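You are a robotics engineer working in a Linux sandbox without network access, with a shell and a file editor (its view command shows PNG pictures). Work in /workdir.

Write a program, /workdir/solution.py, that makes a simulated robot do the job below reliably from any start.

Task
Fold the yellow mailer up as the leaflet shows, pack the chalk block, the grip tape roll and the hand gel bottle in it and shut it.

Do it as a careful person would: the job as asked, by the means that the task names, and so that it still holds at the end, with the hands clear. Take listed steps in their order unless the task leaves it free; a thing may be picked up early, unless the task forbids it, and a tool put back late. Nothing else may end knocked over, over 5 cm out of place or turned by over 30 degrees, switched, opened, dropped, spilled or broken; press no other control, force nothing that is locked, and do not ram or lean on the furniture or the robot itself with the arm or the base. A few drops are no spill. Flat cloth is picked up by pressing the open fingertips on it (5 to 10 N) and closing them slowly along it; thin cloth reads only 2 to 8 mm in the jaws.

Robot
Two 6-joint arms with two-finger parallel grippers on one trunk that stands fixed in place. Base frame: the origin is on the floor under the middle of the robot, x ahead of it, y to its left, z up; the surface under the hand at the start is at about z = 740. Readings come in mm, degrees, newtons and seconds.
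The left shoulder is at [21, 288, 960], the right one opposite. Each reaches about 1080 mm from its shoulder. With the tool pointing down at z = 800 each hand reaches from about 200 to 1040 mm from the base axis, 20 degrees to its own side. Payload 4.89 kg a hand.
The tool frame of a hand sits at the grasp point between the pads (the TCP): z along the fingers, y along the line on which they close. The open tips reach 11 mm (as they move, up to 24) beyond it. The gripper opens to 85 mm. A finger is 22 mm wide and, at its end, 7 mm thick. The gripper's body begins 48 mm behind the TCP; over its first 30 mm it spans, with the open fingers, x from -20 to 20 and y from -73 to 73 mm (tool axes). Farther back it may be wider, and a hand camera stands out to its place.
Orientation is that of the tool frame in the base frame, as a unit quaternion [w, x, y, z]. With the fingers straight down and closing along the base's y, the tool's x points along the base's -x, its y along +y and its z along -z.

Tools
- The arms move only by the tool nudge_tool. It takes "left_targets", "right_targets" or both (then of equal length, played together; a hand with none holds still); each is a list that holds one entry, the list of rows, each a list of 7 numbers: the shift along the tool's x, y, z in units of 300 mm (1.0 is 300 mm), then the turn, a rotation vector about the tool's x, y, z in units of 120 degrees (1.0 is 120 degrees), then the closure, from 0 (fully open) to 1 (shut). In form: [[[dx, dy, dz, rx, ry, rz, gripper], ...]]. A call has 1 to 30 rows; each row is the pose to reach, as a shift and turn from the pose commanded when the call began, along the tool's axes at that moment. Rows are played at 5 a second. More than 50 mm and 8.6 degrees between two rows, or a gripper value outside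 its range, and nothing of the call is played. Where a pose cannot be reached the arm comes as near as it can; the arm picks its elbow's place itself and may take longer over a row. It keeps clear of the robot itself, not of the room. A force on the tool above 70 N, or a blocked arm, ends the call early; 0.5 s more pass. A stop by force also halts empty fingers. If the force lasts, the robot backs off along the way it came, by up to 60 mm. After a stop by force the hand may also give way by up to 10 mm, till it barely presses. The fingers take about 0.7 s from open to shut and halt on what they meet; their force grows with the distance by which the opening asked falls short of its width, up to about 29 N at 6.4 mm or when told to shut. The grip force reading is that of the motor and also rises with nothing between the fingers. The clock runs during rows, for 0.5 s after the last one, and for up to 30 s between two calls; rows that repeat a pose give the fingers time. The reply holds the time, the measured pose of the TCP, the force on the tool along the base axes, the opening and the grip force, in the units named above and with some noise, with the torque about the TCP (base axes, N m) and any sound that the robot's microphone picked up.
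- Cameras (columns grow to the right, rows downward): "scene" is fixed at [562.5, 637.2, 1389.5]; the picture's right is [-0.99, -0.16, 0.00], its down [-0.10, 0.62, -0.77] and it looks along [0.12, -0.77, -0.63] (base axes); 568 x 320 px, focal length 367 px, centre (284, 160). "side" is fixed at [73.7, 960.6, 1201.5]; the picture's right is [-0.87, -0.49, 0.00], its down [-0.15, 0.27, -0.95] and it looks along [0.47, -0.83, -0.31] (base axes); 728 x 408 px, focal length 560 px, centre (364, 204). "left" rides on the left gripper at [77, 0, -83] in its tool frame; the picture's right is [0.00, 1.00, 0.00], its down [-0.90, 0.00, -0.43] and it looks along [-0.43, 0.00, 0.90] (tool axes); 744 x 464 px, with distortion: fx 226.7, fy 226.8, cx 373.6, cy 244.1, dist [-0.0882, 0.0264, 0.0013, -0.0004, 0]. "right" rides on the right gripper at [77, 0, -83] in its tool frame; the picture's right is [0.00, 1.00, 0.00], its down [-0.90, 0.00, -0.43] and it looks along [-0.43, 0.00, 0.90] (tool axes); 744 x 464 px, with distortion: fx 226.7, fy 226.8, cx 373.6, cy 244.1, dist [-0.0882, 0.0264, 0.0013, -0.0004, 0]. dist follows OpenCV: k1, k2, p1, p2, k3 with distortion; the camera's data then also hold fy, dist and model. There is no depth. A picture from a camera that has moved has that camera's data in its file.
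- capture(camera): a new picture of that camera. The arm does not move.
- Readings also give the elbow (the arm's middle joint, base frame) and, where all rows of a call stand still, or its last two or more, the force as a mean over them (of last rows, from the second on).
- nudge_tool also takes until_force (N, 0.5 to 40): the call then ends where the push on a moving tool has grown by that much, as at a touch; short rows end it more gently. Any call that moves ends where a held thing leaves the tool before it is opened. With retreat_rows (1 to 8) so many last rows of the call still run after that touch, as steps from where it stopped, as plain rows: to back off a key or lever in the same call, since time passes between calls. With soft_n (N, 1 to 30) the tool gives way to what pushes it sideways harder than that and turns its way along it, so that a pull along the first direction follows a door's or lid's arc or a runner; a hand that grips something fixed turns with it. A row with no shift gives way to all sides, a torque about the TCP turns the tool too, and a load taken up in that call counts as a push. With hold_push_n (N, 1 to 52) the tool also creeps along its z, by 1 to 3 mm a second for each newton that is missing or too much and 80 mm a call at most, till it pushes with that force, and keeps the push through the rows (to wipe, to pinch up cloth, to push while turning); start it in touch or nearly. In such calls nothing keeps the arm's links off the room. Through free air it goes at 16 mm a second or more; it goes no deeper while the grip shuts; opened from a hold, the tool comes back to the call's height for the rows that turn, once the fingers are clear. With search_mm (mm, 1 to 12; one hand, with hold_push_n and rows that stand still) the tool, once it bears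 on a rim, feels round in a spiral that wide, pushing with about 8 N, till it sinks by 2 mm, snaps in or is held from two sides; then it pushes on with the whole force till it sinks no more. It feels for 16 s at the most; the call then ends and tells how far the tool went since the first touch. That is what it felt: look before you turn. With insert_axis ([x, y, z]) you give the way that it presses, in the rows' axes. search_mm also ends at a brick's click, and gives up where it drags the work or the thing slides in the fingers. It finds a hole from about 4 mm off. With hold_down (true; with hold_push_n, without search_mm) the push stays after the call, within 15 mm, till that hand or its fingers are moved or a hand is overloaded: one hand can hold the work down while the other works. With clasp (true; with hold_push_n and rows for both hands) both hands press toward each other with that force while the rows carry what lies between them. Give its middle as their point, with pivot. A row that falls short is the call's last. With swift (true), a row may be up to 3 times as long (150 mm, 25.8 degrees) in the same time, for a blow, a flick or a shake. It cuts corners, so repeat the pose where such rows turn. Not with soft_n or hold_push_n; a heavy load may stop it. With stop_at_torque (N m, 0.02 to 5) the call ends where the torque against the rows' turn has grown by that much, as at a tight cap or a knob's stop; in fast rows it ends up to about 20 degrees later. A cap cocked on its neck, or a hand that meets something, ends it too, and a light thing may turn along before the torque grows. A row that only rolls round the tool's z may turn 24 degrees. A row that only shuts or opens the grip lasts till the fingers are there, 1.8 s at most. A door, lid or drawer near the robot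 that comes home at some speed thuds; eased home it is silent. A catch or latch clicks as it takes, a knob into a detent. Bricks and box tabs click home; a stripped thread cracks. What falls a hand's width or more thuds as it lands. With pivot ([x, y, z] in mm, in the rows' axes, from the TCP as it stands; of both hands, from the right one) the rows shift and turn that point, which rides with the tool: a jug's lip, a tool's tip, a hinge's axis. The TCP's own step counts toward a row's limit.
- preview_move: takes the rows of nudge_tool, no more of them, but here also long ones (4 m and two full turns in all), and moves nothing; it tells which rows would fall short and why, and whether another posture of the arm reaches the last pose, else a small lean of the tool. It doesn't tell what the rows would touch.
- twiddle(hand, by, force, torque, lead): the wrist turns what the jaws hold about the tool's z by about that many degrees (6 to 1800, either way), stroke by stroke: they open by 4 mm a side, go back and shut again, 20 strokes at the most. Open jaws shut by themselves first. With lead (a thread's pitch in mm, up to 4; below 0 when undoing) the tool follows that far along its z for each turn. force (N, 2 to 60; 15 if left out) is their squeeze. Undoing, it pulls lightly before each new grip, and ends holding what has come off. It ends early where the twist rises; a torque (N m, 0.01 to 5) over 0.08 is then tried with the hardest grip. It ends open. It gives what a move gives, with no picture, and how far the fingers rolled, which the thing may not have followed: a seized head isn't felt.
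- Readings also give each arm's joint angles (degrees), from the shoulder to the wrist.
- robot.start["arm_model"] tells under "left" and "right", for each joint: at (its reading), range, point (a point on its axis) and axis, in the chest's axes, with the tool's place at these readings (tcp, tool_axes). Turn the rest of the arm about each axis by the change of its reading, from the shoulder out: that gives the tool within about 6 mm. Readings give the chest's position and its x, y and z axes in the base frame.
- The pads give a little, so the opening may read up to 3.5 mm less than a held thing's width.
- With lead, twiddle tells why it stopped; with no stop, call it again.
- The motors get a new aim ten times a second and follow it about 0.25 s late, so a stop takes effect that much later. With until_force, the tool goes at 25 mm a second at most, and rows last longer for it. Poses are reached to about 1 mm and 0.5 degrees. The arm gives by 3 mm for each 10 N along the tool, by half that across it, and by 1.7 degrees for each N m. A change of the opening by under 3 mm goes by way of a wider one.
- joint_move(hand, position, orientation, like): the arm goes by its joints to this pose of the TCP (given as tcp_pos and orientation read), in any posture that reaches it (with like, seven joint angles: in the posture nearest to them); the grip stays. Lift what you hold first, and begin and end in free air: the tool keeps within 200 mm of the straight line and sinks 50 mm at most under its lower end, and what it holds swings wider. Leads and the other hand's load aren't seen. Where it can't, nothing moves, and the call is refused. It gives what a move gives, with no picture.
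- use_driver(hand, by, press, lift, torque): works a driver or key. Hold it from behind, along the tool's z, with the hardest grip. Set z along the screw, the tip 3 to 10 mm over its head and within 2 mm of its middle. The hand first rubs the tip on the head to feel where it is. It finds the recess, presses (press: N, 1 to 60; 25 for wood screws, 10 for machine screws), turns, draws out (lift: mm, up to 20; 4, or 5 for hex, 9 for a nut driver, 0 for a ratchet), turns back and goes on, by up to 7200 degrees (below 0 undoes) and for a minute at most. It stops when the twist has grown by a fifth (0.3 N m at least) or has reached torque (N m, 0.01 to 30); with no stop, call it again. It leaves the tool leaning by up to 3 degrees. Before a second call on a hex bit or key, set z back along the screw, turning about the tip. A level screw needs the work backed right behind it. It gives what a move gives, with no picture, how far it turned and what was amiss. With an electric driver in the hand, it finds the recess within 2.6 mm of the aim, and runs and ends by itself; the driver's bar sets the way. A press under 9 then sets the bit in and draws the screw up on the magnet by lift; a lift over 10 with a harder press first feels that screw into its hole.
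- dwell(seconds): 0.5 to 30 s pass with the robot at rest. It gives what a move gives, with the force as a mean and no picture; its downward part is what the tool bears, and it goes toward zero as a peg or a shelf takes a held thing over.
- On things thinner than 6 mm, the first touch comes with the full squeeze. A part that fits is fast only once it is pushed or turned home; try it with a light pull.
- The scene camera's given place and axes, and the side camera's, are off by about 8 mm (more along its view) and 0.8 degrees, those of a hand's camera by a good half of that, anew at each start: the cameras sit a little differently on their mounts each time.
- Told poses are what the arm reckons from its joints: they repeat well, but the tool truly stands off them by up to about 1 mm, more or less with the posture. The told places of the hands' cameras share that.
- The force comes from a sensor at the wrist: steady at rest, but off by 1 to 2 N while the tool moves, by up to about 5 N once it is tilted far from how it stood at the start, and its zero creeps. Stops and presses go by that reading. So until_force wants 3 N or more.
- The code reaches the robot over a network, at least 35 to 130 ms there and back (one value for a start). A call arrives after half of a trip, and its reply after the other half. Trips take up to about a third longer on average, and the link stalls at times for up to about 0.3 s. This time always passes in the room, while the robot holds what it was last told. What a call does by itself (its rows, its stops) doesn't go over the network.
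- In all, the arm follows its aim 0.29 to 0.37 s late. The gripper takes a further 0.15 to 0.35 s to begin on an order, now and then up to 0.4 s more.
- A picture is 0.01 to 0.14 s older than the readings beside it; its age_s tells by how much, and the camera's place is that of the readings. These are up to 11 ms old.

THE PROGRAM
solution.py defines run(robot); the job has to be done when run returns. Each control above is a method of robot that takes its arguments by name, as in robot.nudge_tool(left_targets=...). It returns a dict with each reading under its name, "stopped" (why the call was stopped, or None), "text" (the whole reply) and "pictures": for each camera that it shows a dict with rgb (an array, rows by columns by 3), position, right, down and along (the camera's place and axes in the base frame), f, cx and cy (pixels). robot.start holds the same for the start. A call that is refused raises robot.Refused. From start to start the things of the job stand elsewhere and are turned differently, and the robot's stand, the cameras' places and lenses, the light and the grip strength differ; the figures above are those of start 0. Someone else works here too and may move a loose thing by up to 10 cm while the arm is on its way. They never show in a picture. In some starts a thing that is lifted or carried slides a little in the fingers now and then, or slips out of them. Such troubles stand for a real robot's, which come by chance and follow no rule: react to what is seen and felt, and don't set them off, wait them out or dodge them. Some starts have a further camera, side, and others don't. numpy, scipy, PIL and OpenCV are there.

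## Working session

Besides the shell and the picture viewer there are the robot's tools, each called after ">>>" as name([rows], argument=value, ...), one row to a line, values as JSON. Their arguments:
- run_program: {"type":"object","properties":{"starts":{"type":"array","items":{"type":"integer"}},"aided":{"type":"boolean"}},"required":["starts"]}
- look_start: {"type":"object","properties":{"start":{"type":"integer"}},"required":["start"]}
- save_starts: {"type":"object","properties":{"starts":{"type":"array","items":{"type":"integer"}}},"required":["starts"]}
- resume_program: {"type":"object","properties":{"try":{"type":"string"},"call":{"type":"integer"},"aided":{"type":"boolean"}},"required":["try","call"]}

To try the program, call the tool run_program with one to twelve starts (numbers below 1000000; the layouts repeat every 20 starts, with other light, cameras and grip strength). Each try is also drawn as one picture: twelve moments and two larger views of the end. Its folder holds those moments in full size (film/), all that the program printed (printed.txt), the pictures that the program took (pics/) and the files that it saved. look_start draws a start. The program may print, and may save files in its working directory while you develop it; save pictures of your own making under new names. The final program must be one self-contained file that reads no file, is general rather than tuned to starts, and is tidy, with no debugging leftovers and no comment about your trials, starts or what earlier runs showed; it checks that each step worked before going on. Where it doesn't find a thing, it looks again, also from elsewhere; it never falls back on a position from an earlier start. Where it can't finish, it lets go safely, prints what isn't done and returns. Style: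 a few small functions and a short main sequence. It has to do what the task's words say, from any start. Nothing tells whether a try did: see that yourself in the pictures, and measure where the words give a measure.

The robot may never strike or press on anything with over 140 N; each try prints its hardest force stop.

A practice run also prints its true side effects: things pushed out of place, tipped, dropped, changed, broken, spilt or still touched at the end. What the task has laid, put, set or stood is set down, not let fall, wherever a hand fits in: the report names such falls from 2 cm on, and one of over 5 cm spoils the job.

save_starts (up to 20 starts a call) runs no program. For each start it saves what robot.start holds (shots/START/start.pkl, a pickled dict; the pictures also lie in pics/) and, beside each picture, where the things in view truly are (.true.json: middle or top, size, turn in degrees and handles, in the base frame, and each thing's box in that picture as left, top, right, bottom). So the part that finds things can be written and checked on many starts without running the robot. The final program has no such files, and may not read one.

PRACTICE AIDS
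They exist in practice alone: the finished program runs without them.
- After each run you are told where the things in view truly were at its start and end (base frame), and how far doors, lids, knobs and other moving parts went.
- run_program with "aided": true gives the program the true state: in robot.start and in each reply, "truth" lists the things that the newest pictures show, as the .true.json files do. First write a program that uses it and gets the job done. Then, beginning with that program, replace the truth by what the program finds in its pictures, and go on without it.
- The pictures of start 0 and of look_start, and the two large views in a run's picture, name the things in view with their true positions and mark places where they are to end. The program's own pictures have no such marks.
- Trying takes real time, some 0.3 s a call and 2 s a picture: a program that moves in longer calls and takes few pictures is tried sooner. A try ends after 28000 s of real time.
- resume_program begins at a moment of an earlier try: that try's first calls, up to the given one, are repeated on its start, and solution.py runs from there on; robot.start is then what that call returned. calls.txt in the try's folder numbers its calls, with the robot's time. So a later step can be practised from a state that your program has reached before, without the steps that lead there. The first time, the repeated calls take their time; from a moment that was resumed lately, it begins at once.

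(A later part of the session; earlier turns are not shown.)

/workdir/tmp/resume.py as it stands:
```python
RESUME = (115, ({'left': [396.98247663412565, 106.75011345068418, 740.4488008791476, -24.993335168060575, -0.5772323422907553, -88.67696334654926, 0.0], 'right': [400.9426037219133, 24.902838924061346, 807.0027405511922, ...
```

>>> run_program(starts=[22,5,33,10,41,43,44,46], aided=true)

```text
start 22: the program ran to its end; ended at 195 s after 84 calls; force stops 0; side effects: none; picture: runs/041_start22/film.png
truly, at the start (base frame, mm): yellow mailer middle [547.0, 188.0, 741.0], turned -98.0 degrees; chalk block middle [816.0, -147.0, 755.0], turned 84.0 degrees; yellow mailer inside top [551.0, 187.0, 743.0], turned -98.0 degrees; grip tape roll middle [683.0, -44.0, 752.0], turned -45.0 degrees; hand gel bottle middle [630.0, -189.0, 751.0], turned -89.0 degrees; vinyl hand weight middle [506.0, -340.0, 761.0], turned 0.0 degrees; vinyl hand weight middle [594.0, -340.0, 764.0], turned 0.0 degrees; yellow mailer left outer wall middle [566.0, 313.0, 741.0], turned to -0.0 degrees (shut 90.0, open 0.0); yellow mailer left back ear middle [649.0, 295.0, 741.0], turned to 0.0 degrees (shut 90.0, open 0.0); yellow mailer left wall top middle [570.0, 343.0, 741.0], turned to 0.0 degrees (shut 90.0, open 0.0); vinyl hand weight middle [682.0, -340.0, 761.0], turned 0.0 degrees; yellow mailer back wall middle [633.0, 175.0, 741.0], turned to -0.0 degrees (shut 90.0, open 0.0); yellow mailer left front ear middle [481.0, 320.0, 741.0], turned to -0.0 degrees (shut 90.0, open 0.0); yellow mailer left inner wall middle [574.0, 373.0, 741.0], turned to 0.0 degrees (shut 90.0, open 0.0); yellow mailer front wall middle [462.0, 200.0, 741.0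], turned to 0.0 degrees (shut 90.0, open 0.0); thumb nut middle [550.0, -454.0, 749.0], turned -90.0 degrees
truly, at the end (base frame, mm): yellow mailer middle [454.0, 174.0, 742.0], turned -89.0 degrees; chalk block middle [816.0, -147.0, 755.0], turned 84.0 degrees; yellow mailer inside top [458.0, 174.0, 743.0], turned -89.0 degrees; grip tape roll middle [683.0, -44.0, 752.0], turned -45.0 degrees; hand gel bottle middle [630.0, -189.0, 751.0], turned -89.0 degrees; yellow mailer tuck flap middle [572.0, 176.0, 898.0], turned to 1.4 degrees (shut 90.0, open 0.0); yellow mailer right lid wing middle [568.0, 69.0, 818.0], turned to 7.5 degrees (shut 90.0, open 0.0); yellow mailer left lid wing middle [566.0, 283.0, 818.0], turned to 1.3 degrees (shut 90.0, open 0.0); yellow mailer lid middle [568.0, 176.0, 816.0], turned to 68.6 degrees (shut 90.0, open 0.0); yellow mailer front wall middle [393.0, 173.0, 769.0], turned to 85.3 degrees (shut 90.0, open 0.0); yellow mailer left front ear middle [381.0, 292.0, 767.0], turned to -22.3 degrees (shut 90.0, open 0.0); yellow mailer right front ear middle [421.0, 76.0, 770.0], turned to 83.1 degrees (shut 90.0, open 0.0); yellow mailer right inner wall middle [457.0, -13.0, 742.0], turned to -0.0 degrees (shut 90.0, open 0.0); yellow mailer right back ear middle [540.0, 55.0, 749.0], turned to -1.5 degrees (shut 90.0, open 0.0); yellow mailer right wall top middle [457.0, 17.0, 742.0], turned to 0.7 degrees (shut 90.0, open 0.0); yellow mailer back wall middle [539.0, 176.0, 750.0], turned to 18.5 degrees (shut 90.0, open 0.0)
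truly, parts that move: yellow mailer left outer wall turns from 90 (shut) to 0 (open) degrees: -0 at the start, -0 to 3.4 on the way, 0.4 at the end; yellow mailer left back ear turns from 90 (shut) to 0 (open) degrees: 0 at the start, -27.9 to 0.1 on the way, -1.3 at the end; yellow mailer left wall top turns from 90 (shut) to 0 (open) degrees: 0 at the start, 0 to 0 on the way, -0 at the end; yellow mailer back wall turns from 90 (shut) to 0 (open) degrees: -0 at the start, -0.5 to 148.1 on the way, 18.5 at the end; yellow mailer left front ear turns from 90 (shut) to 0 (open) degrees: -0 at the start, -44.2 to -0 on the way, -22.3 at the end; yellow mailer left inner wall turns from 90 (shut) to 0 (open) degrees: 0 at the start, 0 to 0 on the way, -0 at the end; yellow mailer front wall turns from 90 (shut) to 0 (open) degrees: 0 at the start, -0.1 to 150.7 on the way, 85.3 at the end; yellow mailer right back ear turns from 90 (shut) to 0 (open) degrees: 0 at the start, -27.9 to 0 on the way, -1.5 at the end

start 5: the program ran to its end; ended at 219 s after 97 calls; force stops 0; side effects: none; picture: runs/041_start5/film.png
truly, at the start (base frame, mm): yellow mailer middle [736.0, 240.0, 741.0], turned -84.0 degrees; chalk block middle [644.0, -88.0, 755.0], turned -65.0 degrees; yellow mailer inside top [740.0, 240.0, 743.0], turned -84.0 degrees; grip tape roll middle [768.0, -119.0, 752.0], turned -16.0 degrees; hand gel bottle middle [888.0, 3.0, 751.0], turned -40.0 degrees; vinyl hand weight middle [694.0, -290.0, 764.0], turned 0.0 degrees; vinyl hand weight middle [606.0, -290.0, 761.0], turned 0.0 degrees; vinyl hand weight middle [782.0, -290.0, 761.0], turned 0.0 degrees; thumb nut middle [650.0, -404.0, 749.0], turned -90.0 degrees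; thumb nut middle [738.0, -404.0, 749.0], turned -90.0 degrees; vinyl hand weight middle [870.0, -290.0, 764.0], turned 0.0 degrees; yellow mailer left front ear middle [639.0, 352.0, 741.0], turned to -0.0 degrees (shut 90.0, open 0.0); yellow mailer left outer wall middle [724.0, 365.0, 741.0], turned to -0.0 degrees (shut 90.0, open 0.0); yellow mailer left wall top middle [721.0, 396.0, 741.0], turned to 0.0 degrees (shut 90.0, open 0.0); yellow mailer front wall middle [650.0, 232.0, 741.0], turned to 0.0 degrees (shut 90.0, open 0.0); yellow mailer left inner wall middle [718.0, 426.0, 741.0], turned to 0.0 degrees (shut 90.0, open 0.0)
truly, at the end (base frame, mm): yellow mailer middle [555.0, 221.0, 742.0], turned -88.0 degrees; chalk block middle [644.0, -88.0, 755.0], turned -65.0 degrees; yellow mailer inside top [559.0, 221.0, 743.0], turned -88.0 degrees; grip tape roll middle [768.0, -119.0, 752.0], turned -16.0 degrees; hand gel bottle middle [888.0, 3.0, 751.0], turned -40.0 degrees; yellow mailer tuck flap middle [662.0, 224.0, 902.0], turned to -0.8 degrees (shut 90.0, open 0.0); yellow mailer right lid wing middle [664.0, 117.0, 823.0], turned to 6.9 degrees (shut 90.0, open 0.0); yellow mailer left lid wing middle [661.0, 331.0, 823.0], turned to -0.8 degrees (shut 90.0, open 0.0); yellow mailer lid middle [664.0, 224.0, 821.0], turned to 68.8 degrees (shut 90.0, open 0.0); yellow mailer front wall middle [493.0, 219.0, 768.0], turned to 84.2 degrees (shut 90.0, open 0.0); yellow mailer left front ear middle [483.0, 339.0, 766.0], turned to -15.4 degrees (shut 90.0, open 0.0); yellow mailer right front ear middle [522.0, 122.0, 770.0], turned to 82.0 degrees (shut 90.0, open 0.0); yellow mailer right inner wall middle [561.0, 34.0, 742.0], turned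 to -0.0 degrees (shut 90.0, open 0.0); yellow mailer right back ear middle [642.0, 103.0, 751.0], turned to -3.3 degrees (shut 90.0, open 0.0); yellow mailer right wall top middle [560.0, 64.0, 742.0], turned to 0.7 degrees (shut 90.0, open 0.0); yellow mailer back wall middle [640.0, 223.0, 753.0], turned to 21.7 degrees (shut 90.0, open 0.0)
truly, parts that move: yellow mailer left front ear turns from 90 (shut) to 0 (open) degrees: -0 at the start, -32.2 to 0.1 on the way, -15.4 at the end; yellow mailer left outer wall turns from 90 (shut) to 0 (open) degrees: -0 at the start, -0 to 3.3 on the way, 0.2 at the end; yellow mailer left wall top turns from 90 (shut) to 0 (open) degrees: 0 at the start, 0 to 0 on the way, 0 at the end; yellow mailer front wall turns from 90 (shut) to 0 (open) degrees: 0 at the start, -0.1 to 147.8 on the way, 84.2 at the end; yellow mailer left inner wall turns from 90 (shut) to 0 (open) degrees: 0 at the start, 0 to 0 on the way, 0 at the end; yellow mailer left back ear turns from 90 (shut) to 0 (open) degrees: 0 at the start, -27.8 to 0 on the way, 0 at the end; yellow mailer right outer wall turns from 90 (shut) to 0 (open) degrees: -0 at the start, -0.2 to 1.5 on the way, 0.1 at the end; yellow mailer right wall top turns from 90 (shut) to 0 (open) degrees: 0 at the start, 0 to 1.2 on the way, 0.7 at the end

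start 33: the program ran to its end; ended at 171 s after 80 calls; force stops 0; side effects: none; picture: runs/041_start33/film.png
truly, at the start (base frame, mm): yellow mailer middle [727.0, 62.0, 741.0], turned -74.0 degrees; chalk block middle [694.0, -302.0, 755.0], turned -5.0 degrees; yellow mailer inside top [731.0, 63.0, 743.0], turned -74.0 degrees; grip tape roll middle [923.0, -282.0, 752.0], turned -81.0 degrees; hand gel bottle middle [824.0, -198.0, 751.0], turned 158.0 degrees; yellow mailer left front ear middle [612.0, 155.0, 741.0], turned to -0.0 degrees (shut 90.0, open 0.0); yellow mailer left outer wall middle [693.0, 183.0, 741.0], turned to -0.0 degrees (shut 90.0, open 0.0); yellow mailer left wall top middle [684.0, 213.0, 741.0], turned to 0.0 degrees (shut 90.0, open 0.0); yellow mailer left inner wall middle [676.0, 242.0, 741.0], turned to 0.0 degrees (shut 90.0, open 0.0); yellow mailer front wall middle [645.0, 38.0, 741.0], turned to 0.0 degrees (shut 90.0, open 0.0); yellow mailer left back ear middle [776.0, 201.0, 741.0], turned to 0.0 degrees (shut 90.0, open 0.0); vinyl hand weight middle [606.0, -440.0, 761.0], turned 0.0 degrees; yellow mailer back wall middle [811.0, 86.0, 741.0], turned to -0.0 degrees (shut 90.0, open 0.0); vinyl hand weight middle [694.0, -440.0, 764.0], turned 0.0 degrees; yellow mailer left lid wing middle [864.0, 212.0, 741.0], turned to 0.0 degrees (shut 90.0, open 0.0); yellow mailer right front ear middle [679.0, -78.0, 741.0], turned to -0.0 degrees (shut 90.0, open 0.0)
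truly, at the end (base frame, mm): yellow mailer middle [567.0, 67.0, 742.0], turned -89.0 degrees; chalk block middle [694.0, -302.0, 755.0], turned -5.0 degrees; yellow mailer inside top [571.0, 67.0, 743.0], turned -89.0 degrees; grip tape roll middle [923.0, -282.0, 752.0], turned -81.0 degrees; hand gel bottle middle [824.0, -198.0, 751.0], turned 158.0 degrees; yellow mailer tuck flap middle [618.0, 68.0, 909.0], turned to -1.4 degrees (shut 90.0, open 0.0); yellow mailer left lid wing middle [643.0, 175.0, 834.0], turned to 1.2 degrees (shut 90.0, open 0.0); yellow mailer lid middle [646.0, 68.0, 833.0], turned to 68.8 degrees (shut 90.0, open 0.0); yellow mailer right lid wing middle [648.0, -39.0, 835.0], turned to -0.5 degrees (shut 90.0, open 0.0); yellow mailer back wall middle [646.0, 68.0, 761.0], turned to 41.4 degrees (shut 90.0, open 0.0); yellow mailer left back ear middle [645.0, 189.0, 758.0], turned to -5.7 degrees (shut 90.0, open 0.0); yellow mailer right wall top middle [570.0, -90.0, 743.0], turned to 0.5 degrees (shut 90.0, open 0.0); yellow mailer right inner wall middle [570.0, -120.0, 743.0], turned to -0.0 degrees (shut 90.0, open 0.0); yellow mailer right outer wall middle [569.0, -59.0, 742.0], turned to 0.6 degrees (shut 90.0, open 0.0); yellow mailer left outer wall middle [564.0, 193.0, 742.0], turned to 0.7 degrees (shut 90.0, open 0.0); yellow mailer right back ear middle [649.0, -53.0, 758.0], turned to -5.8 degrees (shut 90.0, open 0.0)
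truly, parts that move: yellow mailer left front ear turns from 90 (shut) to 0 (open) degrees: -0 at the start, -0 to 0.1 on the way, 0.1 at the end; yellow mailer left outer wall turns from 90 (shut) to 0 (open) degrees: -0 at the start, -0 to 3.2 on the way, 0.7 at the end; yellow mailer left wall top turns from 90 (shut) to 0 (open) degrees: 0 at the start, 0 to 0 on the way, -0 at the end; yellow mailer left inner wall turns from 90 (shut) to 0 (open) degrees: 0 at the start, 0 to 0 on the way, -0 at the end; yellow mailer front wall turns from 90 (shut) to 0 (open) degrees: 0 at the start, -0.1 to 0.9 on the way, 0.9 at the end; yellow mailer left back ear turns from 90 (shut) to 0 (open) degrees: 0 at the start, -51.1 to 0 on the way, -5.7 at the end; yellow mailer back wall turns from 90 (shut) to 0 (open) degrees: -0 at the start, -0.4 to 154 on the way, 41.4 at the end; yellow mailer left lid wing turns from 90 (shut) to 0 (open) degrees: 0 at the start, 0 to 12.5 on the way, 1.2 at the end

start 10: the program ran to its end; ended at 208 s after 93 calls; force stops 0; side effects: none; picture: runs/041_start10/film.png
truly, at the start (base frame, mm): yellow mailer middle [560.0, 189.0, 741.0], turned -112.0 degrees; chalk block middle [684.0, -58.0, 755.0], turned -162.0 degrees; yellow mailer inside top [564.0, 187.0, 743.0], turned -112.0 degrees; grip tape roll middle [811.0, -66.0, 752.0], turned -85.0 degrees; hand gel bottle middle [560.0, -152.0, 751.0], turned -52.0 degrees; vinyl hand weight middle [544.0, -290.0, 764.0], turned 0.0 degrees; yellow mailer left outer wall middle [607.0, 306.0, 741.0], turned to -0.0 degrees (shut 90.0, open 0.0); yellow mailer left wall top middle [618.0, 335.0, 741.0], turned to 0.0 degrees (shut 90.0, open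 0.0); yellow mailer left inner wall middle [630.0, 363.0, 741.0], turned to 0.0 degrees (shut 90.0, open 0.0); vinyl hand weight middle [632.0, -290.0, 761.0], turned 0.0 degrees; vinyl hand weight middle [456.0, -290.0, 761.0], turned 0.0 degrees; yellow mailer left front ear middle [526.0, 333.0, 741.0], turned to -0.0 degrees (shut 90.0, open 0.0); yellow mailer left back ear middle [684.0, 270.0, 741.0], turned to 0.0 degrees (shut 90.0, open 0.0); yellow mailer right inner wall middle [491.0, 15.0, 741.0], turned to 0.0 degrees (shut 90.0, open 0.0); yellow mailer right wall top middle [502.0, 43.0, 741.0], turned to 0.0 degrees (shut 90.0, open 0.0); yellow mailer right back ear middle [595.0, 45.0, 741.0], turned to 0.0 degrees (shut 90.0, open 0.0)
truly, at the end (base frame, mm): yellow mailer middle [410.0, 145.0, 742.0], turned -86.0 degrees; chalk block middle [684.0, -58.0, 755.0], turned -162.0 degrees; yellow mailer inside top [414.0, 146.0, 743.0], turned -86.0 degrees; grip tape roll middle [811.0, -66.0, 752.0], turned -85.0 degrees; hand gel bottle middle [560.0, -152.0, 751.0], turned -52.0 degrees; yellow mailer tuck flap middle [507.0, 152.0, 903.0], turned to 1.2 degrees (shut 90.0, open 0.0); yellow mailer left lid wing middle [507.0, 259.0, 823.0], turned to 1.4 degrees (shut 90.0, open 0.0); yellow mailer right lid wing middle [519.0, 45.0, 823.0], turned to 6.7 degrees (shut 90.0, open 0.0); yellow mailer lid middle [514.0, 152.0, 822.0], turned to 70.9 degrees (shut 90.0, open 0.0); yellow mailer front wall middle [348.0, 141.0, 768.0], turned to 84.1 degrees (shut 90.0, open 0.0); yellow mailer left front ear middle [334.0, 261.0, 766.0], turned to -13.0 degrees (shut 90.0, open 0.0); yellow mailer right front ear middle [380.0, 44.0, 770.0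], turned to 81.8 degrees (shut 90.0, open 0.0); yellow mailer right inner wall middle [423.0, -42.0, 743.0], turned to -0.0 degrees (shut 90.0, open 0.0); yellow mailer right back ear middle [502.0, 30.0, 752.0], turned to -3.4 degrees (shut 90.0, open 0.0); yellow mailer right wall top middle [421.0, -11.0, 742.0], turned to 0.7 degrees (shut 90.0, open 0.0); yellow mailer back wall middle [494.0, 151.0, 754.0], turned to 23.1 degrees (shut 90.0, open 0.0)
truly, parts that move: yellow mailer left outer wall turns from 90 (shut) to 0 (open) degrees: -0 at the start, -0 to 3.3 on the way, 0.3 at the end; yellow mailer left wall top turns from 90 (shut) to 0 (open) degrees: 0 at the start, 0 to 0 on the way, -0 at the end; yellow mailer left inner wall turns from 90 (shut) to 0 (open) degrees: 0 at the start, 0 to 0 on the way, -0 at the end; yellow mailer left front ear turns from 90 (shut) to 0 (open) degrees: -0 at the start, -27.9 to 0.1 on the way, -13 at the end; yellow mailer left back ear turns from 90 (shut) to 0 (open) degrees: 0 at the start, -34.4 to 0 on the way, -0.1 at the end; yellow mailer right inner wall turns from 90 (shut) to 0 (open) degrees: 0 at the start, 0 to 0 on the way, -0 at the end; yellow mailer right wall top turns from 90 (shut) to 0 (open) degrees: 0 at the start, 0 to 1.6 on the way, 0.7 at the end; yellow mailer right back ear turns from 90 (shut) to 0 (open) degrees: 0 at the start, -34.4 to 0 on the way, -3.4 at the end

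start 41: the program ran to its end; ended at 176 s after 80 calls; force stops 0; side effects: none; picture: runs/041_start41/film.png
truly, at the start (base frame, mm): yellow mailer middle [758.0, 118.0, 741.0], turned -58.0 degrees; chalk block middle [922.0, -264.0, 755.0], turned -13.0 degrees; yellow mailer inside top [761.0, 120.0, 743.0], turned -58.0 degrees; grip tape roll middle [711.0, -144.0, 752.0], turned -121.0 degrees; hand gel bottle middle [921.0, -152.0, 751.0], turned -154.0 degrees; vinyl hand weight middle [656.0, -390.0, 761.0], turned 0.0 degrees; vinyl hand weight middle [744.0, -390.0, 764.0], turned 0.0 degrees; yellow mailer left front ear middle [621.0, 176.0, 741.0], turned to -0.0 degrees (shut 90.0, open 0.0); yellow mailer left outer wall middle [691.0, 225.0, 741.0], turned to -0.0 degrees (shut 90.0, open 0.0); yellow mailer left wall top middle [674.0, 251.0, 741.0], turned to 0.0 degrees (shut 90.0, open 0.0); yellow mailer left inner wall middle [658.0, 277.0, 741.0], turned to 0.0 degrees (shut 90.0, open 0.0); thumb nut middle [700.0, -504.0, 749.0], turned -90.0 degrees; yellow mailer front wall middle [684.0, 73.0, 741.0], turned to 0.0 degrees (shut 90.0, open 0.0); yellow mailer left back ear middle [766.0, 266.0, 741.0], turned to 0.0 degrees (shut 90.0, open 0.0); vinyl hand weight middle [832.0, -390.0, 761.0], turned 0.0 degrees; yellow mailer back wall middle [831.0, 164.0, 741.0], turned to -0.0 degrees (shut 90.0, open 0.0)
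truly, at the end (base frame, mm): yellow mailer middle [613.0, 118.0, 742.0], turned -88.0 degrees; chalk block middle [922.0, -264.0, 755.0], turned -13.0 degrees; yellow mailer inside top [617.0, 119.0, 743.0], turned -88.0 degrees; grip tape roll middle [711.0, -144.0, 752.0], turned -121.0 degrees; hand gel bottle middle [921.0, -152.0, 751.0], turned -154.0 degrees; yellow mailer tuck flap middle [685.0, 121.0, 908.0], turned to 0.6 degrees (shut 90.0, open 0.0); yellow mailer left lid wing middle [700.0, 229.0, 830.0], turned to 1.4 degrees (shut 90.0, open 0.0); yellow mailer lid middle [704.0, 122.0, 829.0], turned to 70.5 degrees (shut 90.0, open 0.0); yellow mailer right lid wing middle [708.0, 14.0, 830.0], turned to -0.1 degrees (shut 90.0, open 0.0); yellow mailer back wall middle [695.0, 121.0, 758.0], turned to 32.5 degrees (shut 90.0, open 0.0); yellow mailer right inner wall middle [620.0, -69.0, 743.0], turned to -0.0 degrees (shut 90.0, open 0.0); yellow mailer right wall top middle [619.0, -38.0, 743.0], turned to 0.6 degrees (shut 90.0, open 0.0); yellow mailer left back ear middle [691.0, 242.0, 755.0], turned to -4.7 degrees (shut 90.0, open 0.0); yellow mailer right outer wall middle [618.0, -8.0, 742.0], turned to 0.6 degrees (shut 90.0, open 0.0); yellow mailer left outer wall middle [609.0, 244.0, 742.0], turned to 0.6 degrees (shut 90.0, open 0.0); yellow mailer right front ear middle [532.0, -5.0, 741.0], turned to 0.1 degrees (shut 90.0, open 0.0)
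truly, parts that move: yellow mailer left front ear turns from 90 (shut) to 0 (open) degrees: -0 at the start, -0 to 0.1 on the way, 0.1 at the end; yellow mailer left outer wall turns from 90 (shut) to 0 (open) degrees: -0 at the start, -0 to 3 on the way, 0.6 at the end; yellow mailer left wall top turns from 90 (shut) to 0 (open) degrees: 0 at the start, 0 to 0 on the way, 0 at the end; yellow mailer left inner wall turns from 90 (shut) to 0 (open) degrees: 0 at the start, 0 to 0 on the way, 0 at the end; yellow mailer front wall turns from 90 (shut) to 0 (open) degrees: 0 at the start, -0.1 to 0.2 on the way, 0.2 at the end; yellow mailer left back ear turns from 90 (shut) to 0 (open) degrees: 0 at the start, -44 to 0 on the way, -4.7 at the end; yellow mailer back wall turns from 90 (shut) to 0 (open) degrees: -0 at the start, -0.4 to 152 on the way, 32.5 at the end; yellow mailer right outer wall turns from 90 (shut) to 0 (open) degrees: -0 at the start, -0.2 to 1.5 on the way, 0.6 at the end

start 43: the program ran to its end; ended at 238 s after 103 calls; force stops 0; side effects: none; picture: runs/041_start43/film.png
truly, at the start (base frame, mm): yellow mailer middle [790.0, 155.0, 741.0], turned 63.0 degrees; chalk block middle [579.0, -207.0, 755.0], turned 131.0 degrees; yellow mailer inside top [786.0, 157.0, 743.0], turned 63.0 degrees; grip tape roll middle [814.0, -116.0, 752.0], turned -34.0 degrees; hand gel bottle middle [682.0, -106.0, 751.0], turned -77.0 degrees; vinyl hand weight middle [556.0, -340.0, 761.0], turned 0.0 degrees; vinyl hand weight middle [644.0, -340.0, 764.0], turned 0.0 degrees; yellow mailer tuck flap middle [564.0, 270.0, 741.0], turned to -0.0 degrees (shut 90.0, open 0.0); yellow mailer left lid wing middle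 [587.0, 138.0, 741.0], turned to 0.0 degrees (shut 90.0, open 0.0); vinyl hand weight middle [732.0, -340.0, 761.0], turned 0.0 degrees; yellow mailer lid middle [637.0, 233.0, 741.0], turned to -0.0 degrees (shut 90.0, open 0.0); thumb nut middle [600.0, -454.0, 749.0], turned -90.0 degrees; yellow mailer right lid wing middle [684.0, 329.0, 741.0], turned to 0.0 degrees (shut 90.0, open 0.0); yellow mailer left back ear middle [659.0, 86.0, 741.0], turned to 0.0 degrees (shut 90.0, open 0.0); yellow mailer back wall middle [712.0, 195.0, 741.0], turned to -0.0 degrees (shut 90.0, open 0.0); thumb nut middle [688.0, -454.0, 749.0], turned -90.0 degrees
truly, at the end (base frame, mm): yellow mailer middle [510.0, 173.0, 742.0], turned -87.0 degrees; chalk block middle [579.0, -207.0, 755.0], turned 131.0 degrees; yellow mailer inside top [514.0, 173.0, 743.0], turned -87.0 degrees; grip tape roll middle [814.0, -116.0, 752.0], turned -34.0 degrees; hand gel bottle middle [682.0, -106.0, 751.0], turned -77.0 degrees; yellow mailer tuck flap middle [613.0, 178.0, 903.0], turned to -0.3 degrees (shut 90.0, open 0.0); yellow mailer left lid wing middle [610.0, 285.0, 823.0], turned to 1.5 degrees (shut 90.0, open 0.0); yellow mailer right lid wing middle [620.0, 72.0, 823.0], turned to 7.5 degrees (shut 90.0, open 0.0); yellow mailer lid middle [617.0, 179.0, 821.0], turned to 69.8 degrees (shut 90.0, open 0.0); yellow mailer front wall middle [447.0, 169.0, 768.0], turned to 82.7 degrees (shut 90.0, open 0.0); yellow mailer left front ear middle [436.0, 289.0, 766.0], turned to -11.2 degrees (shut 90.0, open 0.0); yellow mailer right front ear middle [478.0, 72.0, 771.0], turned to 82.5 degrees (shut 90.0, open 0.0); yellow mailer right inner wall middle [520.0, -14.0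, 742.0], turned to 0.0 degrees (shut 90.0, open 0.0); yellow mailer right back ear middle [600.0, 56.0, 751.0], turned to -3.4 degrees (shut 90.0, open 0.0); yellow mailer right wall top middle [518.0, 16.0, 742.0], turned to 0.7 degrees (shut 90.0, open 0.0); yellow mailer back wall middle [594.0, 177.0, 753.0], turned to 21.9 degrees (shut 90.0, open 0.0)
truly, parts that move: yellow mailer tuck flap turns from 90 (shut) to 0 (open) degrees: -0 at the start, -0.3 to 0.8 on the way, -0.3 at the end; yellow mailer left lid wing turns from 90 (shut) to 0 (open) degrees: 0 at the start, 0 to 7 on the way, 1.5 at the end; yellow mailer lid turns from 90 (shut) to 0 (open) degrees: -0 at the start, -0 to 117.5 on the way, 69.8 at the end; yellow mailer right lid wing turns from 90 (shut) to 0 (open) degrees: 0 at the start, -7.1 to 7.5 on the way, 7.5 at the end; yellow mailer left back ear turns from 90 (shut) to 0 (open) degrees: 0 at the start, -35.1 to 0 on the way, 0 at the end; yellow mailer back wall turns from 90 (shut) to 0 (open) degrees: -0 at the start, -0.3 to 149.8 on the way, 21.9 at the end; yellow mailer left outer wall turns from 90 (shut) to 0 (open) degrees: -0 at the start, -0 to 3.3 on the way, 0.2 at the end; yellow mailer right back ear turns from 90 (shut) to 0 (open) degrees: 0 at the start, -35.1 to 0 on the way, -3.4 at the end

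start 44: the program ran to its end; ended at 198 s after 85 calls; force stops 0; side effects: none; picture: runs/041_start44/film.png
truly, at the start (base frame, mm): yellow mailer middle [629.0, 134.0, 741.0], turned -81.0 degrees; chalk block middle [645.0, -215.0, 755.0], turned -115.0 degrees; yellow mailer inside top [633.0, 135.0, 743.0], turned -81.0 degrees; grip tape roll middle [811.0, -24.0, 752.0], turned -62.0 degrees; hand gel bottle middle [804.0, -195.0, 751.0], turned 62.0 degrees; yellow mailer left outer wall middle [610.0, 259.0, 741.0], turned to -0.0 degrees (shut 90.0, open 0.0); yellow mailer left wall top middle [606.0, 289.0, 741.0], turned to 0.0 degrees (shut 90.0, open 0.0); yellow mailer left front ear middle [527.0, 241.0, 741.0], turned to -0.0 degrees (shut 90.0, open 0.0); yellow mailer left inner wall middle [601.0, 319.0, 741.0], turned to 0.0 degrees (shut 90.0, open 0.0); yellow mailer left back ear middle [695.0, 267.0, 741.0], turned to 0.0 degrees (shut 90.0, open 0.0); yellow mailer front wall middle [544.0, 121.0, 741.0], turned to 0.0 degrees (shut 90.0, open 0.0); yellow mailer back wall middle [715.0, 147.0, 741.0], turned to -0.0 degrees (shut 90.0, open 0.0); yellow mailer left lid wing middle [784.0, 267.0, 741.0], turned to 0.0 degrees (shut 90.0, open 0.0); yellow mailer lid middle [799.0, 160.0, 741.0], turned to -0.0 degrees (shut 90.0, open 0.0); yellow mailer right outer wall middle [649.0, 10.0, 741.0], turned to -0.0 degrees (shut 90.0, open 0.0); yellow mailer right front ear middle [564.0, 2.0, 741.0], turned to -0.0 degrees (shut 90.0, open 0.0)
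truly, at the end (base frame, mm): yellow mailer middle [505.0, 134.0, 742.0], turned -93.0 degrees; chalk block middle [645.0, -215.0, 755.0], turned -115.0 degrees; yellow mailer inside top [509.0, 134.0, 743.0], turned -93.0 degrees; grip tape roll middle [811.0, -24.0, 752.0], turned -62.0 degrees; hand gel bottle middle [804.0, -195.0, 751.0], turned 62.0 degrees; yellow mailer tuck flap middle [576.0, 130.0, 908.0], turned to -1.3 degrees (shut 90.0, open 0.0); yellow mailer right lid wing middle [587.0, 23.0, 830.0], turned to 9.5 degrees (shut 90.0, open 0.0); yellow mailer left lid wing middle [600.0, 236.0, 831.0], turned to 2.4 degrees (shut 90.0, open 0.0); yellow mailer lid middle [595.0, 129.0, 830.0], turned to 69.9 degrees (shut 90.0, open 0.0); yellow mailer front wall middle [444.0, 137.0, 768.0], turned to 86.0 degrees (shut 90.0, open 0.0); yellow mailer left front ear middle [440.0, 256.0, 766.0], turned to -23.9 degrees (shut 90.0, open 0.0); yellow mailer right back ear middle [581.0, 9.0, 756.0], turned to -4.7 degrees (shut 90.0, open 0.0); yellow mailer back wall middle [587.0, 130.0, 758.0], turned to 33.4 degrees (shut 90.0, open 0.0); yellow mailer right front ear middle [465.0, 36.0, 769.0], turned to 80.4 degrees (shut 90.0, open 0.0); yellow mailer left back ear middle [593.0, 250.0, 756.0], turned to -5.1 degrees (shut 90.0, open 0.0); yellow mailer right inner wall middle [496.0, -53.0, 742.0], turned to -0.0 degrees (shut 90.0, open 0.0)
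truly, parts that move: yellow mailer left outer wall turns from 90 (shut) to 0 (open) degrees: -0 at the start, -0 to 3.2 on the way, 0.3 at the end; yellow mailer left wall top turns from 90 (shut) to 0 (open) degrees: 0 at the start, 0 to 0 on the way, -0 at the end; yellow mailer left front ear turns from 90 (shut) to 0 (open) degrees: -0 at the start, -46.5 to 0.1 on the way, -23.9 at the end; yellow mailer left inner wall turns from 90 (shut) to 0 (open) degrees: 0 at the start, 0 to 0 on the way, -0 at the end; yellow mailer left back ear turns from 90 (shut) to 0 (open) degrees: 0 at the start, -44.1 to 0 on the way, -5.1 at the end; yellow mailer front wall turns from 90 (shut) to 0 (open) degrees: 0 at the start, -0.2 to 151.3 on the way, 86 at the end; yellow mailer back wall turns from 90 (shut) to 0 (open) degrees: -0 at the start, -0.5 to 152.1 on the way, 33.4 at the end; yellow mailer left lid wing turns from 90 (shut) to 0 (open) degrees: 0 at the start, 0 to 11.8 on the way, 2.4 at the end

start 46: the program ran to its end; ended at 250 s after 108 calls; force stops 0; side effects: none; picture: runs/041_start46/film.png
truly, at the start (base frame, mm): yellow mailer middle [828.0, 114.0, 741.0], turned 48.0 degrees; chalk block middle [656.0, -95.0, 755.0], turned 155.0 degrees; yellow mailer inside top [825.0, 117.0, 743.0], turned 48.0 degrees; grip tape roll middle [812.0, -188.0, 752.0], turned 163.0 degrees; hand gel bottle middle [639.0, -203.0, 751.0], turned 40.0 degrees; vinyl hand weight middle [694.0, -340.0, 764.0], turned 0.0 degrees; vinyl hand weight middle [606.0, -340.0, 761.0], turned 0.0 degrees; vinyl hand weight middle [782.0, -340.0, 761.0], turned 0.0 degrees; yellow mailer tuck flap middle [641.0, 284.0, 741.0], turned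 to -0.0 degrees (shut 90.0, open 0.0); yellow mailer right lid wing middle [773.0, 310.0, 741.0], turned to 0.0 degrees (shut 90.0, open 0.0); thumb nut middle [650.0, -454.0, 749.0], turned -90.0 degrees; yellow mailer lid middle [701.0, 230.0, 741.0], turned to -0.0 degrees (shut 90.0, open 0.0); thumb nut middle [738.0, -454.0, 749.0], turned -90.0 degrees; vinyl hand weight middle [870.0, -340.0, 764.0], turned 0.0 degrees; scrap tray middle [766.0, 515.0, 752.0], turned -90.0 degrees; yellow mailer right back ear middle [847.0, 261.0, 741.0], turned to 0.0 degrees (shut 90.0, open 0.0)
truly, at the end (base frame, mm): yellow mailer middle [561.0, 180.0, 742.0], turned -87.0 degrees; chalk block middle [628.0, -130.0, 755.0], turned 169.0 degrees; yellow mailer inside top [564.0, 180.0, 743.0], turned -87.0 degrees; grip tape roll middle [812.0, -188.0, 752.0], turned 163.0 degrees; hand gel bottle middle [639.0, -203.0, 751.0], turned 40.0 degrees; yellow mailer tuck flap middle [660.0, 186.0, 903.0], turned to 0.5 degrees (shut 90.0, open 0.0); yellow mailer left lid wing middle [659.0, 293.0, 823.0], turned to 1.4 degrees (shut 90.0, open 0.0); yellow mailer right lid wing middle [669.0, 79.0, 823.0], turned to 6.6 degrees (shut 90.0, open 0.0); yellow mailer lid middle [666.0, 186.0, 822.0], turned to 70.4 degrees (shut 90.0, open 0.0); yellow mailer front wall middle [498.0, 176.0, 768.0], turned to 83.6 degrees (shut 90.0, open 0.0); yellow mailer left front ear middle [486.0, 296.0, 766.0], turned to -13.1 degrees (shut 90.0, open 0.0); yellow mailer right front ear middle [530.0, 79.0, 770.0], turned to 82.1 degrees (shut 90.0, open 0.0); yellow mailer right inner wall middle [571.0, -7.0, 742.0], turned to -0.0 degrees (shut 90.0, open 0.0); yellow mailer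 right back ear middle [651.0, 64.0, 752.0], turned to -3.1 degrees (shut 90.0, open 0.0); yellow mailer right wall top middle [570.0, 23.0, 742.0], turned to 0.5 degrees (shut 90.0, open 0.0); yellow mailer back wall middle [645.0, 185.0, 753.0], turned to 22.9 degrees (shut 90.0, open 0.0)
truly, parts that move: yellow mailer tuck flap turns from 90 (shut) to 0 (open) degrees: -0 at the start, -0 to 0.7 on the way, 0.5 at the end; yellow mailer right lid wing turns from 90 (shut) to 0 (open) degrees: 0 at the start, -0.2 to 6.6 on the way, 6.6 at the end; yellow mailer lid turns from 90 (shut) to 0 (open) degrees: -0 at the start, -0 to 118.3 on the way, 70.4 at the end; yellow mailer right back ear turns from 90 (shut) to 0 (open) degrees: 0 at the start, -27.8 to 0.1 on the way, -3.1 at the end; yellow mailer left outer wall turns from 90 (shut) to 0 (open) degrees: -0 at the start, -0 to 3.2 on the way, 0.2 at the end; yellow mailer left front ear turns from 90 (shut) to 0 (open) degrees: -0 at the start, -27.9 to 0.1 on the way, -13.1 at the end; yellow mailer left wall top turns from 90 (shut) to 0 (open) degrees: 0 at the start, 0 to 0 on the way, 0 at the end; yellow mailer left inner wall turns from 90 (shut) to 0 (open) degrees: 0 at the start, 0 to 0 on the way, -0 at the end
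```

```bash
cd /workdir; for s in 22 33 10; do grep -E "back 154|back more|back done" runs/041_start$s/log.txt | sed -E 's/\.0([],])/\1/g; s/ +/ /g; s/\| r \[[^|]*\|/|/' | cut -c1-230; done; grep -n -E "^ *(3[6-9]|4[0-4])\b" runs/041_start22/calls.txt | cut -c1-120; cat res.sh e12.py
```

```text
#42 back 154 t83 | l [-1 22 28] d[-0.8 2.2 4.4] F[-1.1 2. 13.2] g0 | bwall=140 lbear=-7 rbear=-7 rlwing=-1 rwtop=1 [443, 178, 741] -89.0
#43 back more t85 | l [-1 22 26] d[-0.8 2.1 6.1] F[-1.1 2.3 18. ] g0 | bwall=143 lbear=-14 rbear=-14 rlwing=-1 rwtop=1 [443, 178, 741] -89.0
#44 back more t86 | l [ 0 21 24] d[-0.4 2. 6.7] F[-1.2 2.3 20.1] g0 | bwall=145 lbear=-19 rbear=-19 rlwing=-1 rwtop=1 [443, 178, 741] -89.0
#49 back done t109 | bwall=88 lid=1 rbear=-13 rlwing=2 rwtop=1 [441, 177, 742] -88.0
#51 back 154 t94 | l [-1 22 31] d[-1. 2.9 7.2] F[-2.5 2.8 17.2] g0 | bwall=143 lbear=-12 lid=2 rbear=-13 rwtop=2 [552, 75, 741] -90.0
#52 back more t96 | l [-1 22 29] d[-0.8 2.1 7.7] F[-0.4 1.4 17.9] g0 | bwall=146 lbear=-21 lid=2 rbear=-21 rwtop=2 [552, 75, 741] -90.0
#53 back more t98 | l [-1 21 28] d[-0.7 1.8 8.1] F[-0.4 1. 19.7] g0 | bwall=148 lbear=-27 lid=2 rbear=-27 rwtop=2 [552, 75, 741] -90.0
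#58 back done t121 | bwall=92 lid=1 rbear=-25 rwtop=1 [551, 74, 742] -90.0
#51 back 154 t95 | l [-1 22 31] d[-0.8 2.2 6.6] F[-3. 2.7 19.6] g0 | bwall=143 lbear=-12 lid=2 rbear=-12 rlwing=-1 rwtop=2 [399, 149, 741] -91.0
#52 back more t97 | l [-1 21 29] d[-0.6 1.7 6.1] F[-2.8 1.6 18.9] g0 | bwall=145 lbear=-19 lid=2 rbear=-19 rlwing=-1 rwtop=2 [399, 149, 741] -91.0
#53 back more t98 | l [-1 21 28] d[-0.8 1.3 6.3] F[-0.7 0.8 19.5] g0 | bwall=147 lbear=-24 lid=2 rbear=-24 rlwing=-1 rwtop=2 [399, 149, 741] -91.0
#58 back done t122 | bwall=89 lid=1 rbear=-16 rlwing=-1 rwtop=1 tflap=1 [398, 148, 742] -91.0
36:36 61.9 s nudge_tool
37:37 63.2 s nudge_tool
38:38 65.9 s nudge_tool
39:39 72.7 s nudge_tool
40:40 76.6 s nudge_tool
41:41 79.5 s nudge_tool
42:42 82.8 s nudge_tool
43:43 84.8 s nudge_tool
44:44 86.3 s nudge_tool
#!/bin/bash
# res.sh TRY CALL exp.py : build solution.py for a resume
cd /workdir
python3 -c "
import pickle,glob
s=pickle.load(open(glob.glob('runs/$1*/state.pkl')[0],'rb')); print('RESUME =',($2,s[$2]))" > tmp/resume.py
./mk.sh $(cat parts.txt) dbg.py tmp/resume.py $3
def run(robot):
    arms = begin(robot); box, edges, items = kept(); G['box'] = box
    try:
        lock_side(arms, box, 'right'); snap('side','left')
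    except Failed as e:
        print('FAILED', e); note('failed', 'left', 'right'); snap('left', 'right', 'scene')
```

```bash
cd /workdir; for s in 33 22 44; do grep -A7 -E "back done" runs/041_start$s/log.txt | sed -E 's/\.0([],])/\1/g; s/ +/ /g' | cut -c1-250; done; cat geo.py | head -70
```

```text
#58 back done t121 | bwall=92 lid=1 rbear=-25 rwtop=1 [551, 74, 742] -90.0
#61 seen [550.7 73.3 -89.2] 211 [-0.3 -0.7 0.8]
#65 seen [558. 72.9 -89.8] 211 [ 0. -1.1 0.2]
#68 held t136 | l [-45 16 4] d[ 0.5 3.9 10.5] F[ 1.3 2.1 26.3] g0 | bwall=19 lbear=-1 llwing=10 lowall=1 lid=112 tflap=-2 [568, 68, 741] -90.0
#70 front 150 t146 | r [ 55 -25 15] d[-0.2 -0.1 0.1] F[ 0.8 -1.7 -1.1] g0 | l [-45 16 4] d[ 0.4 3.8 10.6] F[ 1.5 0.8 26.2] g0 | bwall=19 fwall=1 lbear=-1 llwing=10 lowall=1 lid=113 rowall=1 tflap=-2 [567, 68, 741] -90.0
#72 front released t164 | r [ 110 -110 90] d[ 0.2 -0.2 -0.2] F[ 1.1 -1.2 -1.2] g0 | l [-45 16 4] d[ 0.3 3.5 10.5] F[ 1.3 -0. 25.8] g0 | bwall=18 fwall=1 lbear=-1 llwing=10 lowall=1 lid=113 tflap=-2 [567, 68, 741] -90.0
#75 seen [566.8 68.6 -88.9] 94 [-0.2 0.6 1.1]
Not done: the mailer is not folded, not packed, not shut; the front wall did not stay up.
#49 back done t109 | bwall=88 lid=1 rbear=-13 rlwing=2 rwtop=1 [441, 177, 742] -88.0
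#52 seen [441.3 178.1 -88.5] 217 [ 0.3 1.1 -0.5]
#56 seen [453.9 177.2 -90.3] 209 [-0.1 1.2 -0.3]
#59 held t125 | l [-45 16 3] d[-1.1 3.5 9.9] F[-0.5 2.5 29.9] g0 | bwall=6 llwing=8 lowall=1 lid=115 rlwing=1 [452, 175, 741] -92.0
#61 front 150 t135 | r [ 55 -28 22] d[ 0. -3.4 6.9] F[ 4.2 -13.7 14.2] g0 | l [-45 17 4] d[-1. 4.7 10.2] F[-0.6 6.4 28.3] g0 | bwall=6 fwall=147 lfear=-28 llwing=7 lid=116 rfear=-28 rwtop=1 [456, 175, 741] -90.0
#63 front released t152 | r [ 110 -110 90] d[ 0. -0.4 -0.1] F[ 0.1 -0.4 -0.3] g0 | l [-46 17 3] d[-1.2 4.5 10.2] F[-1.6 5. 28.6] g0 | bwall=6 fwall=90 lfear=-22 llwing=6 lid=116 rfear=-22 [456, 175, 741] -90.0
#66 seen [454.9 175.9 -89.8] 119 [-1.1 0.9 0.2]
#68 ear t163 | r [ 69 -25 17] d[0.5 0.2 0.6] F[0.2 0.7 0.1] g0 | bwall=6 fwall=87 lfear=-22 llwing=6 lid=116 rfear=147 rwtop=1 [456, 175, 741] -90.0
#50 back done t112 | bwall=90 lid=1 rbear=-21 rlwing=-1 rwtop=1 [499, 135, 742] -90.0
#53 seen [498.5 136.2 -89.5] 212 [-0.5 1.2 0.5]
#57 seen [505.4 136.1 -89.7] 215 [-0.6 1.1 0.3]
#60 held t128 | l [-45 16 4] d[-0.1 3.9 10.3] F[-0.5 1.9 28.2] g0 | bwall=14 lbear=-1 llwing=11 lowall=1 lid=114 rlwing=-1 tflap=-1 [504, 135, 741] -94.0
#62 front 150 t138 | r [ 56 -28 22] d[ 0.6 -3. 7.1] F[ 5.5 -12.8 15.1] g0 | l [-45 17 4] d[-0.8 5.1 10.6] F[-2.7 5.8 25.9] g0 | bwall=14 fwall=147 lbear=-1 lfear=-28 llwing=9 lid=114 rfear=-28 [509, 135, 741] -92.0
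#64 front released t155 | r [ 111 -110 90] d[ 0.5 -0.5 0.1] F[-0.4 0.9 -0.3] g0 | l [-46 17 4] d[-1. 4.9 10.6] F[-3.2 4.5 26.8] g0 | bwall=14 fwall=90 lbear=-1 lfear=-24 llwing=8 lid=114 rfear=-24 tflap=-1 [509, 135, 741] -91.0
#67 seen [499. 135.3 -87.9] 81 [-10. 0.3 3.1]
#69 ear t166 | r [ 71 -25 17] d[2.9 0.3 0.5] F[11.7 0.3 0.2] g0 | bwall=14 fwall=88 lbear=-1 lfear=-24 llwing=9 lid=115 rfear=142 [507, 136, 742] -93.0
"""offline kinematics and clearance checks"""
import numpy as np, pickle, cv2
from scipy.spatial.transform import Rotation as Rot
from scipy.spatial import cKDTree
from scipy.optimize import least_squares
S0 = pickle.load(open('/workdir/shots/0/start.pkl', 'rb'))
def rot(ax, deg): return Rot.from_rotvec(np.asarray(ax, float) * np.radians(deg)).as_matrix()
def fk(h, q):
    m = S0['arm_model'][h]; R = np.eye(3); t = np.zeros(3); pts = []; axs = []
    for i in range(7):
        p = np.array(m['point'][i]); a = np.array(m['axis'][i])
        pts.append(R @ p + t); axs.append(R @ a)
        if i == 2: continue
        Ri = rot(a / np.linalg.norm(a), q[i] - m['at'][i]); t = t + R @ (p - Ri @ p); R = R @ Ri
    o = np.array([0, 0, 960.])
    return R @ np.array(m['tcp']) + t + o, R @ np.array(m['tool_axes']).T, np.array(pts) + o, np.array(axs)
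def ik(h, p, R, q0=None):
    m = S0['arm_model'][h]; q0 = np.array(m['at'] if q0 is None else q0, float); idx = [0, 1, 3, 4, 5, 6]
    def f(x):
        q = q0.copy(); q[idx] = x; pp, RR, _, _ = fk(h, q)
        return np.r_[pp - p, 200 * Rot.from_matrix(RR.T @ R).as_rotvec()]
    lo = np.array(m['range'])[idx, 0]; hi = np.array(m['range'])[idx, 1]
    r = least_squares(f, np.clip(q0[idx], lo + .1, hi - .1), bounds=(lo, hi), xtol=1e-5, ftol=1e-5, max_nfev=40); q = q0.copy(); q[idx] = r.x
    return q, np.linalg.norm(r.fun)
def boxpts(lo, hi, d=4):
    ax = [np.linspace(a, b, max(2, int(abs(b - a) / d) + 1)) for a, b in zip(lo, hi)]
    G = np.stack(np.meshgrid(*ax, indexing='ij'), -1); m = np.ones(G.shape[:3], bool); m[1:-1, 1:-1, 1:-1] = False
    return G[m]
def linkpts(a, b, r, xw):
    a = np.array(a); b = np.array(b); out = []
    for t in np.linspace(0, 1, 12):
        c = a + (b - a) * t
        for an in np.arange(0, 360, 45):
            for x in np.linspace(-xw, xw, 5): out.append([x, c[0] + r * np.cos(np.radians(an)), c[1] + r * np.sin(np.radians(an))])
    return np.array(out)
def cyl(r, z0, z1):
    return np.array([[r * np.cos(a), r * np.sin(a), z] for a in np.linspace(0, 6.28, 28) for z in np.linspace(z0, z1, int(abs(z1 - z0) / 8) + 2)])
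_c = {}
def gripper(w):
    w = round(w)
    if w in _c: return _c[w]
    y = w / 2 + 7.4; z = -77.7 + np.sqrt(57.5 ** 2 - (y - 13.2) ** 2); tip = z + 44.4
    an = np.arctan2(37, 44) - np.arctan2(y - 13.2, z + 77.7); d = np.array([30.6 + 31.5 * np.cos(an) + 3.8 * np.sin(an), -83.7 + 31.5 * np.sin(an) - 3.8 * np.cos(an)])
    P = {}
    for s, n in ((1, '+'), (-1, '-')):
        M = np.array([1, s, 1])
        P['tip' + n] = np.vstack([boxpts((-11, w / 2, tip - 37.5), (11, w / 2 + 7, tip), 3), boxpts((-11, w / 2 + 7, tip - 40), (11, w / 2 + 12.7, tip - 4), 3)]) * M
        P['link' + n] = np.vstack([linkpts((y, z), (y + 18, z - 6.5), 6, 13.5), linkpts((y + 18, z - 6.5), d, 6, 13.5), linkpts(d, (30.6, -83.7), 7, 12), linkpts((y, z), (13.2, -77.7), 6, 19.5)]) * M
    P['body'] = np.vstack([boxpts((-20, -40, -95), (20, 40, -60), 6), boxpts((-32, -42, -115), (32, 42, -78), 6), cyl(38, -142, -110)])
    P['cam'] = np.vstack([boxpts((-16, -22, -28), (16, 22, 2), 5) @ rot([0, 1, 0], -25.5).T + [77, 0, -83], boxpts((35, -12, -135), (80, 12, -110), 6)])
    P['wrist'] = cyl(42, -295, -142)
    _c[w] = P; return P
def seg(a, b, r):
    a = np.array(a); b = np.array(b); z = (b - a) / np.linalg.norm(b - a); x = np.cross(z, [0.3, 0.5, 0.8]); x /= np.linalg.norm(x); y = np.cross(z, x)
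    return np.array([a + (b - a) * t + r * (np.cos(an) * x + np.sin(an) * y) for t in np.linspace(0, 1, int(np.linalg.norm(b - a) / 15) + 2) for an in np.linspace(0, 6.28, 16)])
def armpts(h, q):
    _, _, p, a = fk(h, q); u = p[5] - p[4]; u /= np.linalg.norm(u); v = p[6] - p[5]; v = v - (v @ a[6]) * a[6]; v /= np.linalg.norm(v)
    return {'w2': np.vstack([seg(p[5] - 55 * v, p[5] + 100 * v, 42)]), 'w1': seg(p[4] - 55 * u, p[5], 42), 'fore': seg(p[3] + 0 * u, p[4], 42)}
def mir(P): return [(-x, y) for x, y in P][::-1]
def sym(P): return list(P) + mir(P)
EAR = [(94.8, 62), (146, 62), (149, 65), (149, 96), (123, 109.5), (94.8, 111.5)]
WING = [(86.5, 116), (96, 118.5), (106, 126), (118, 141), (132, 166), (132, 205), (86.5, 221)]
PAN = {'base': (None, None, None, sym([(98.3, -59), (98.3, 59)])),
       'front': ('base', (0, -59), (-1, 0), sym([(94.8, -114), (94.8, -59)])),
       'back': ('base', (0, 59), (1, 0), sym([(94.8, 59), (94.8, 114.3)])),
       'lid': ('back', (0, 114.3), (1, 0), sym([(86.5, 114.3), (86.5, 228.8)])),
       'tuck': ('lid', (0, 228.8), (1, 0), sym([(83, 228.8), (83, 258), (77, 272), (64, 277)]))}
for n, s in (('R', 1), ('L', -1)):
    f = (lambda P: P) if s > 0 else mir
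    PAN['fear' + n] = ('front', (s * 94.8, 0), (0, -s), f([(x, -y) for x, y in EAR][::-1]))
```

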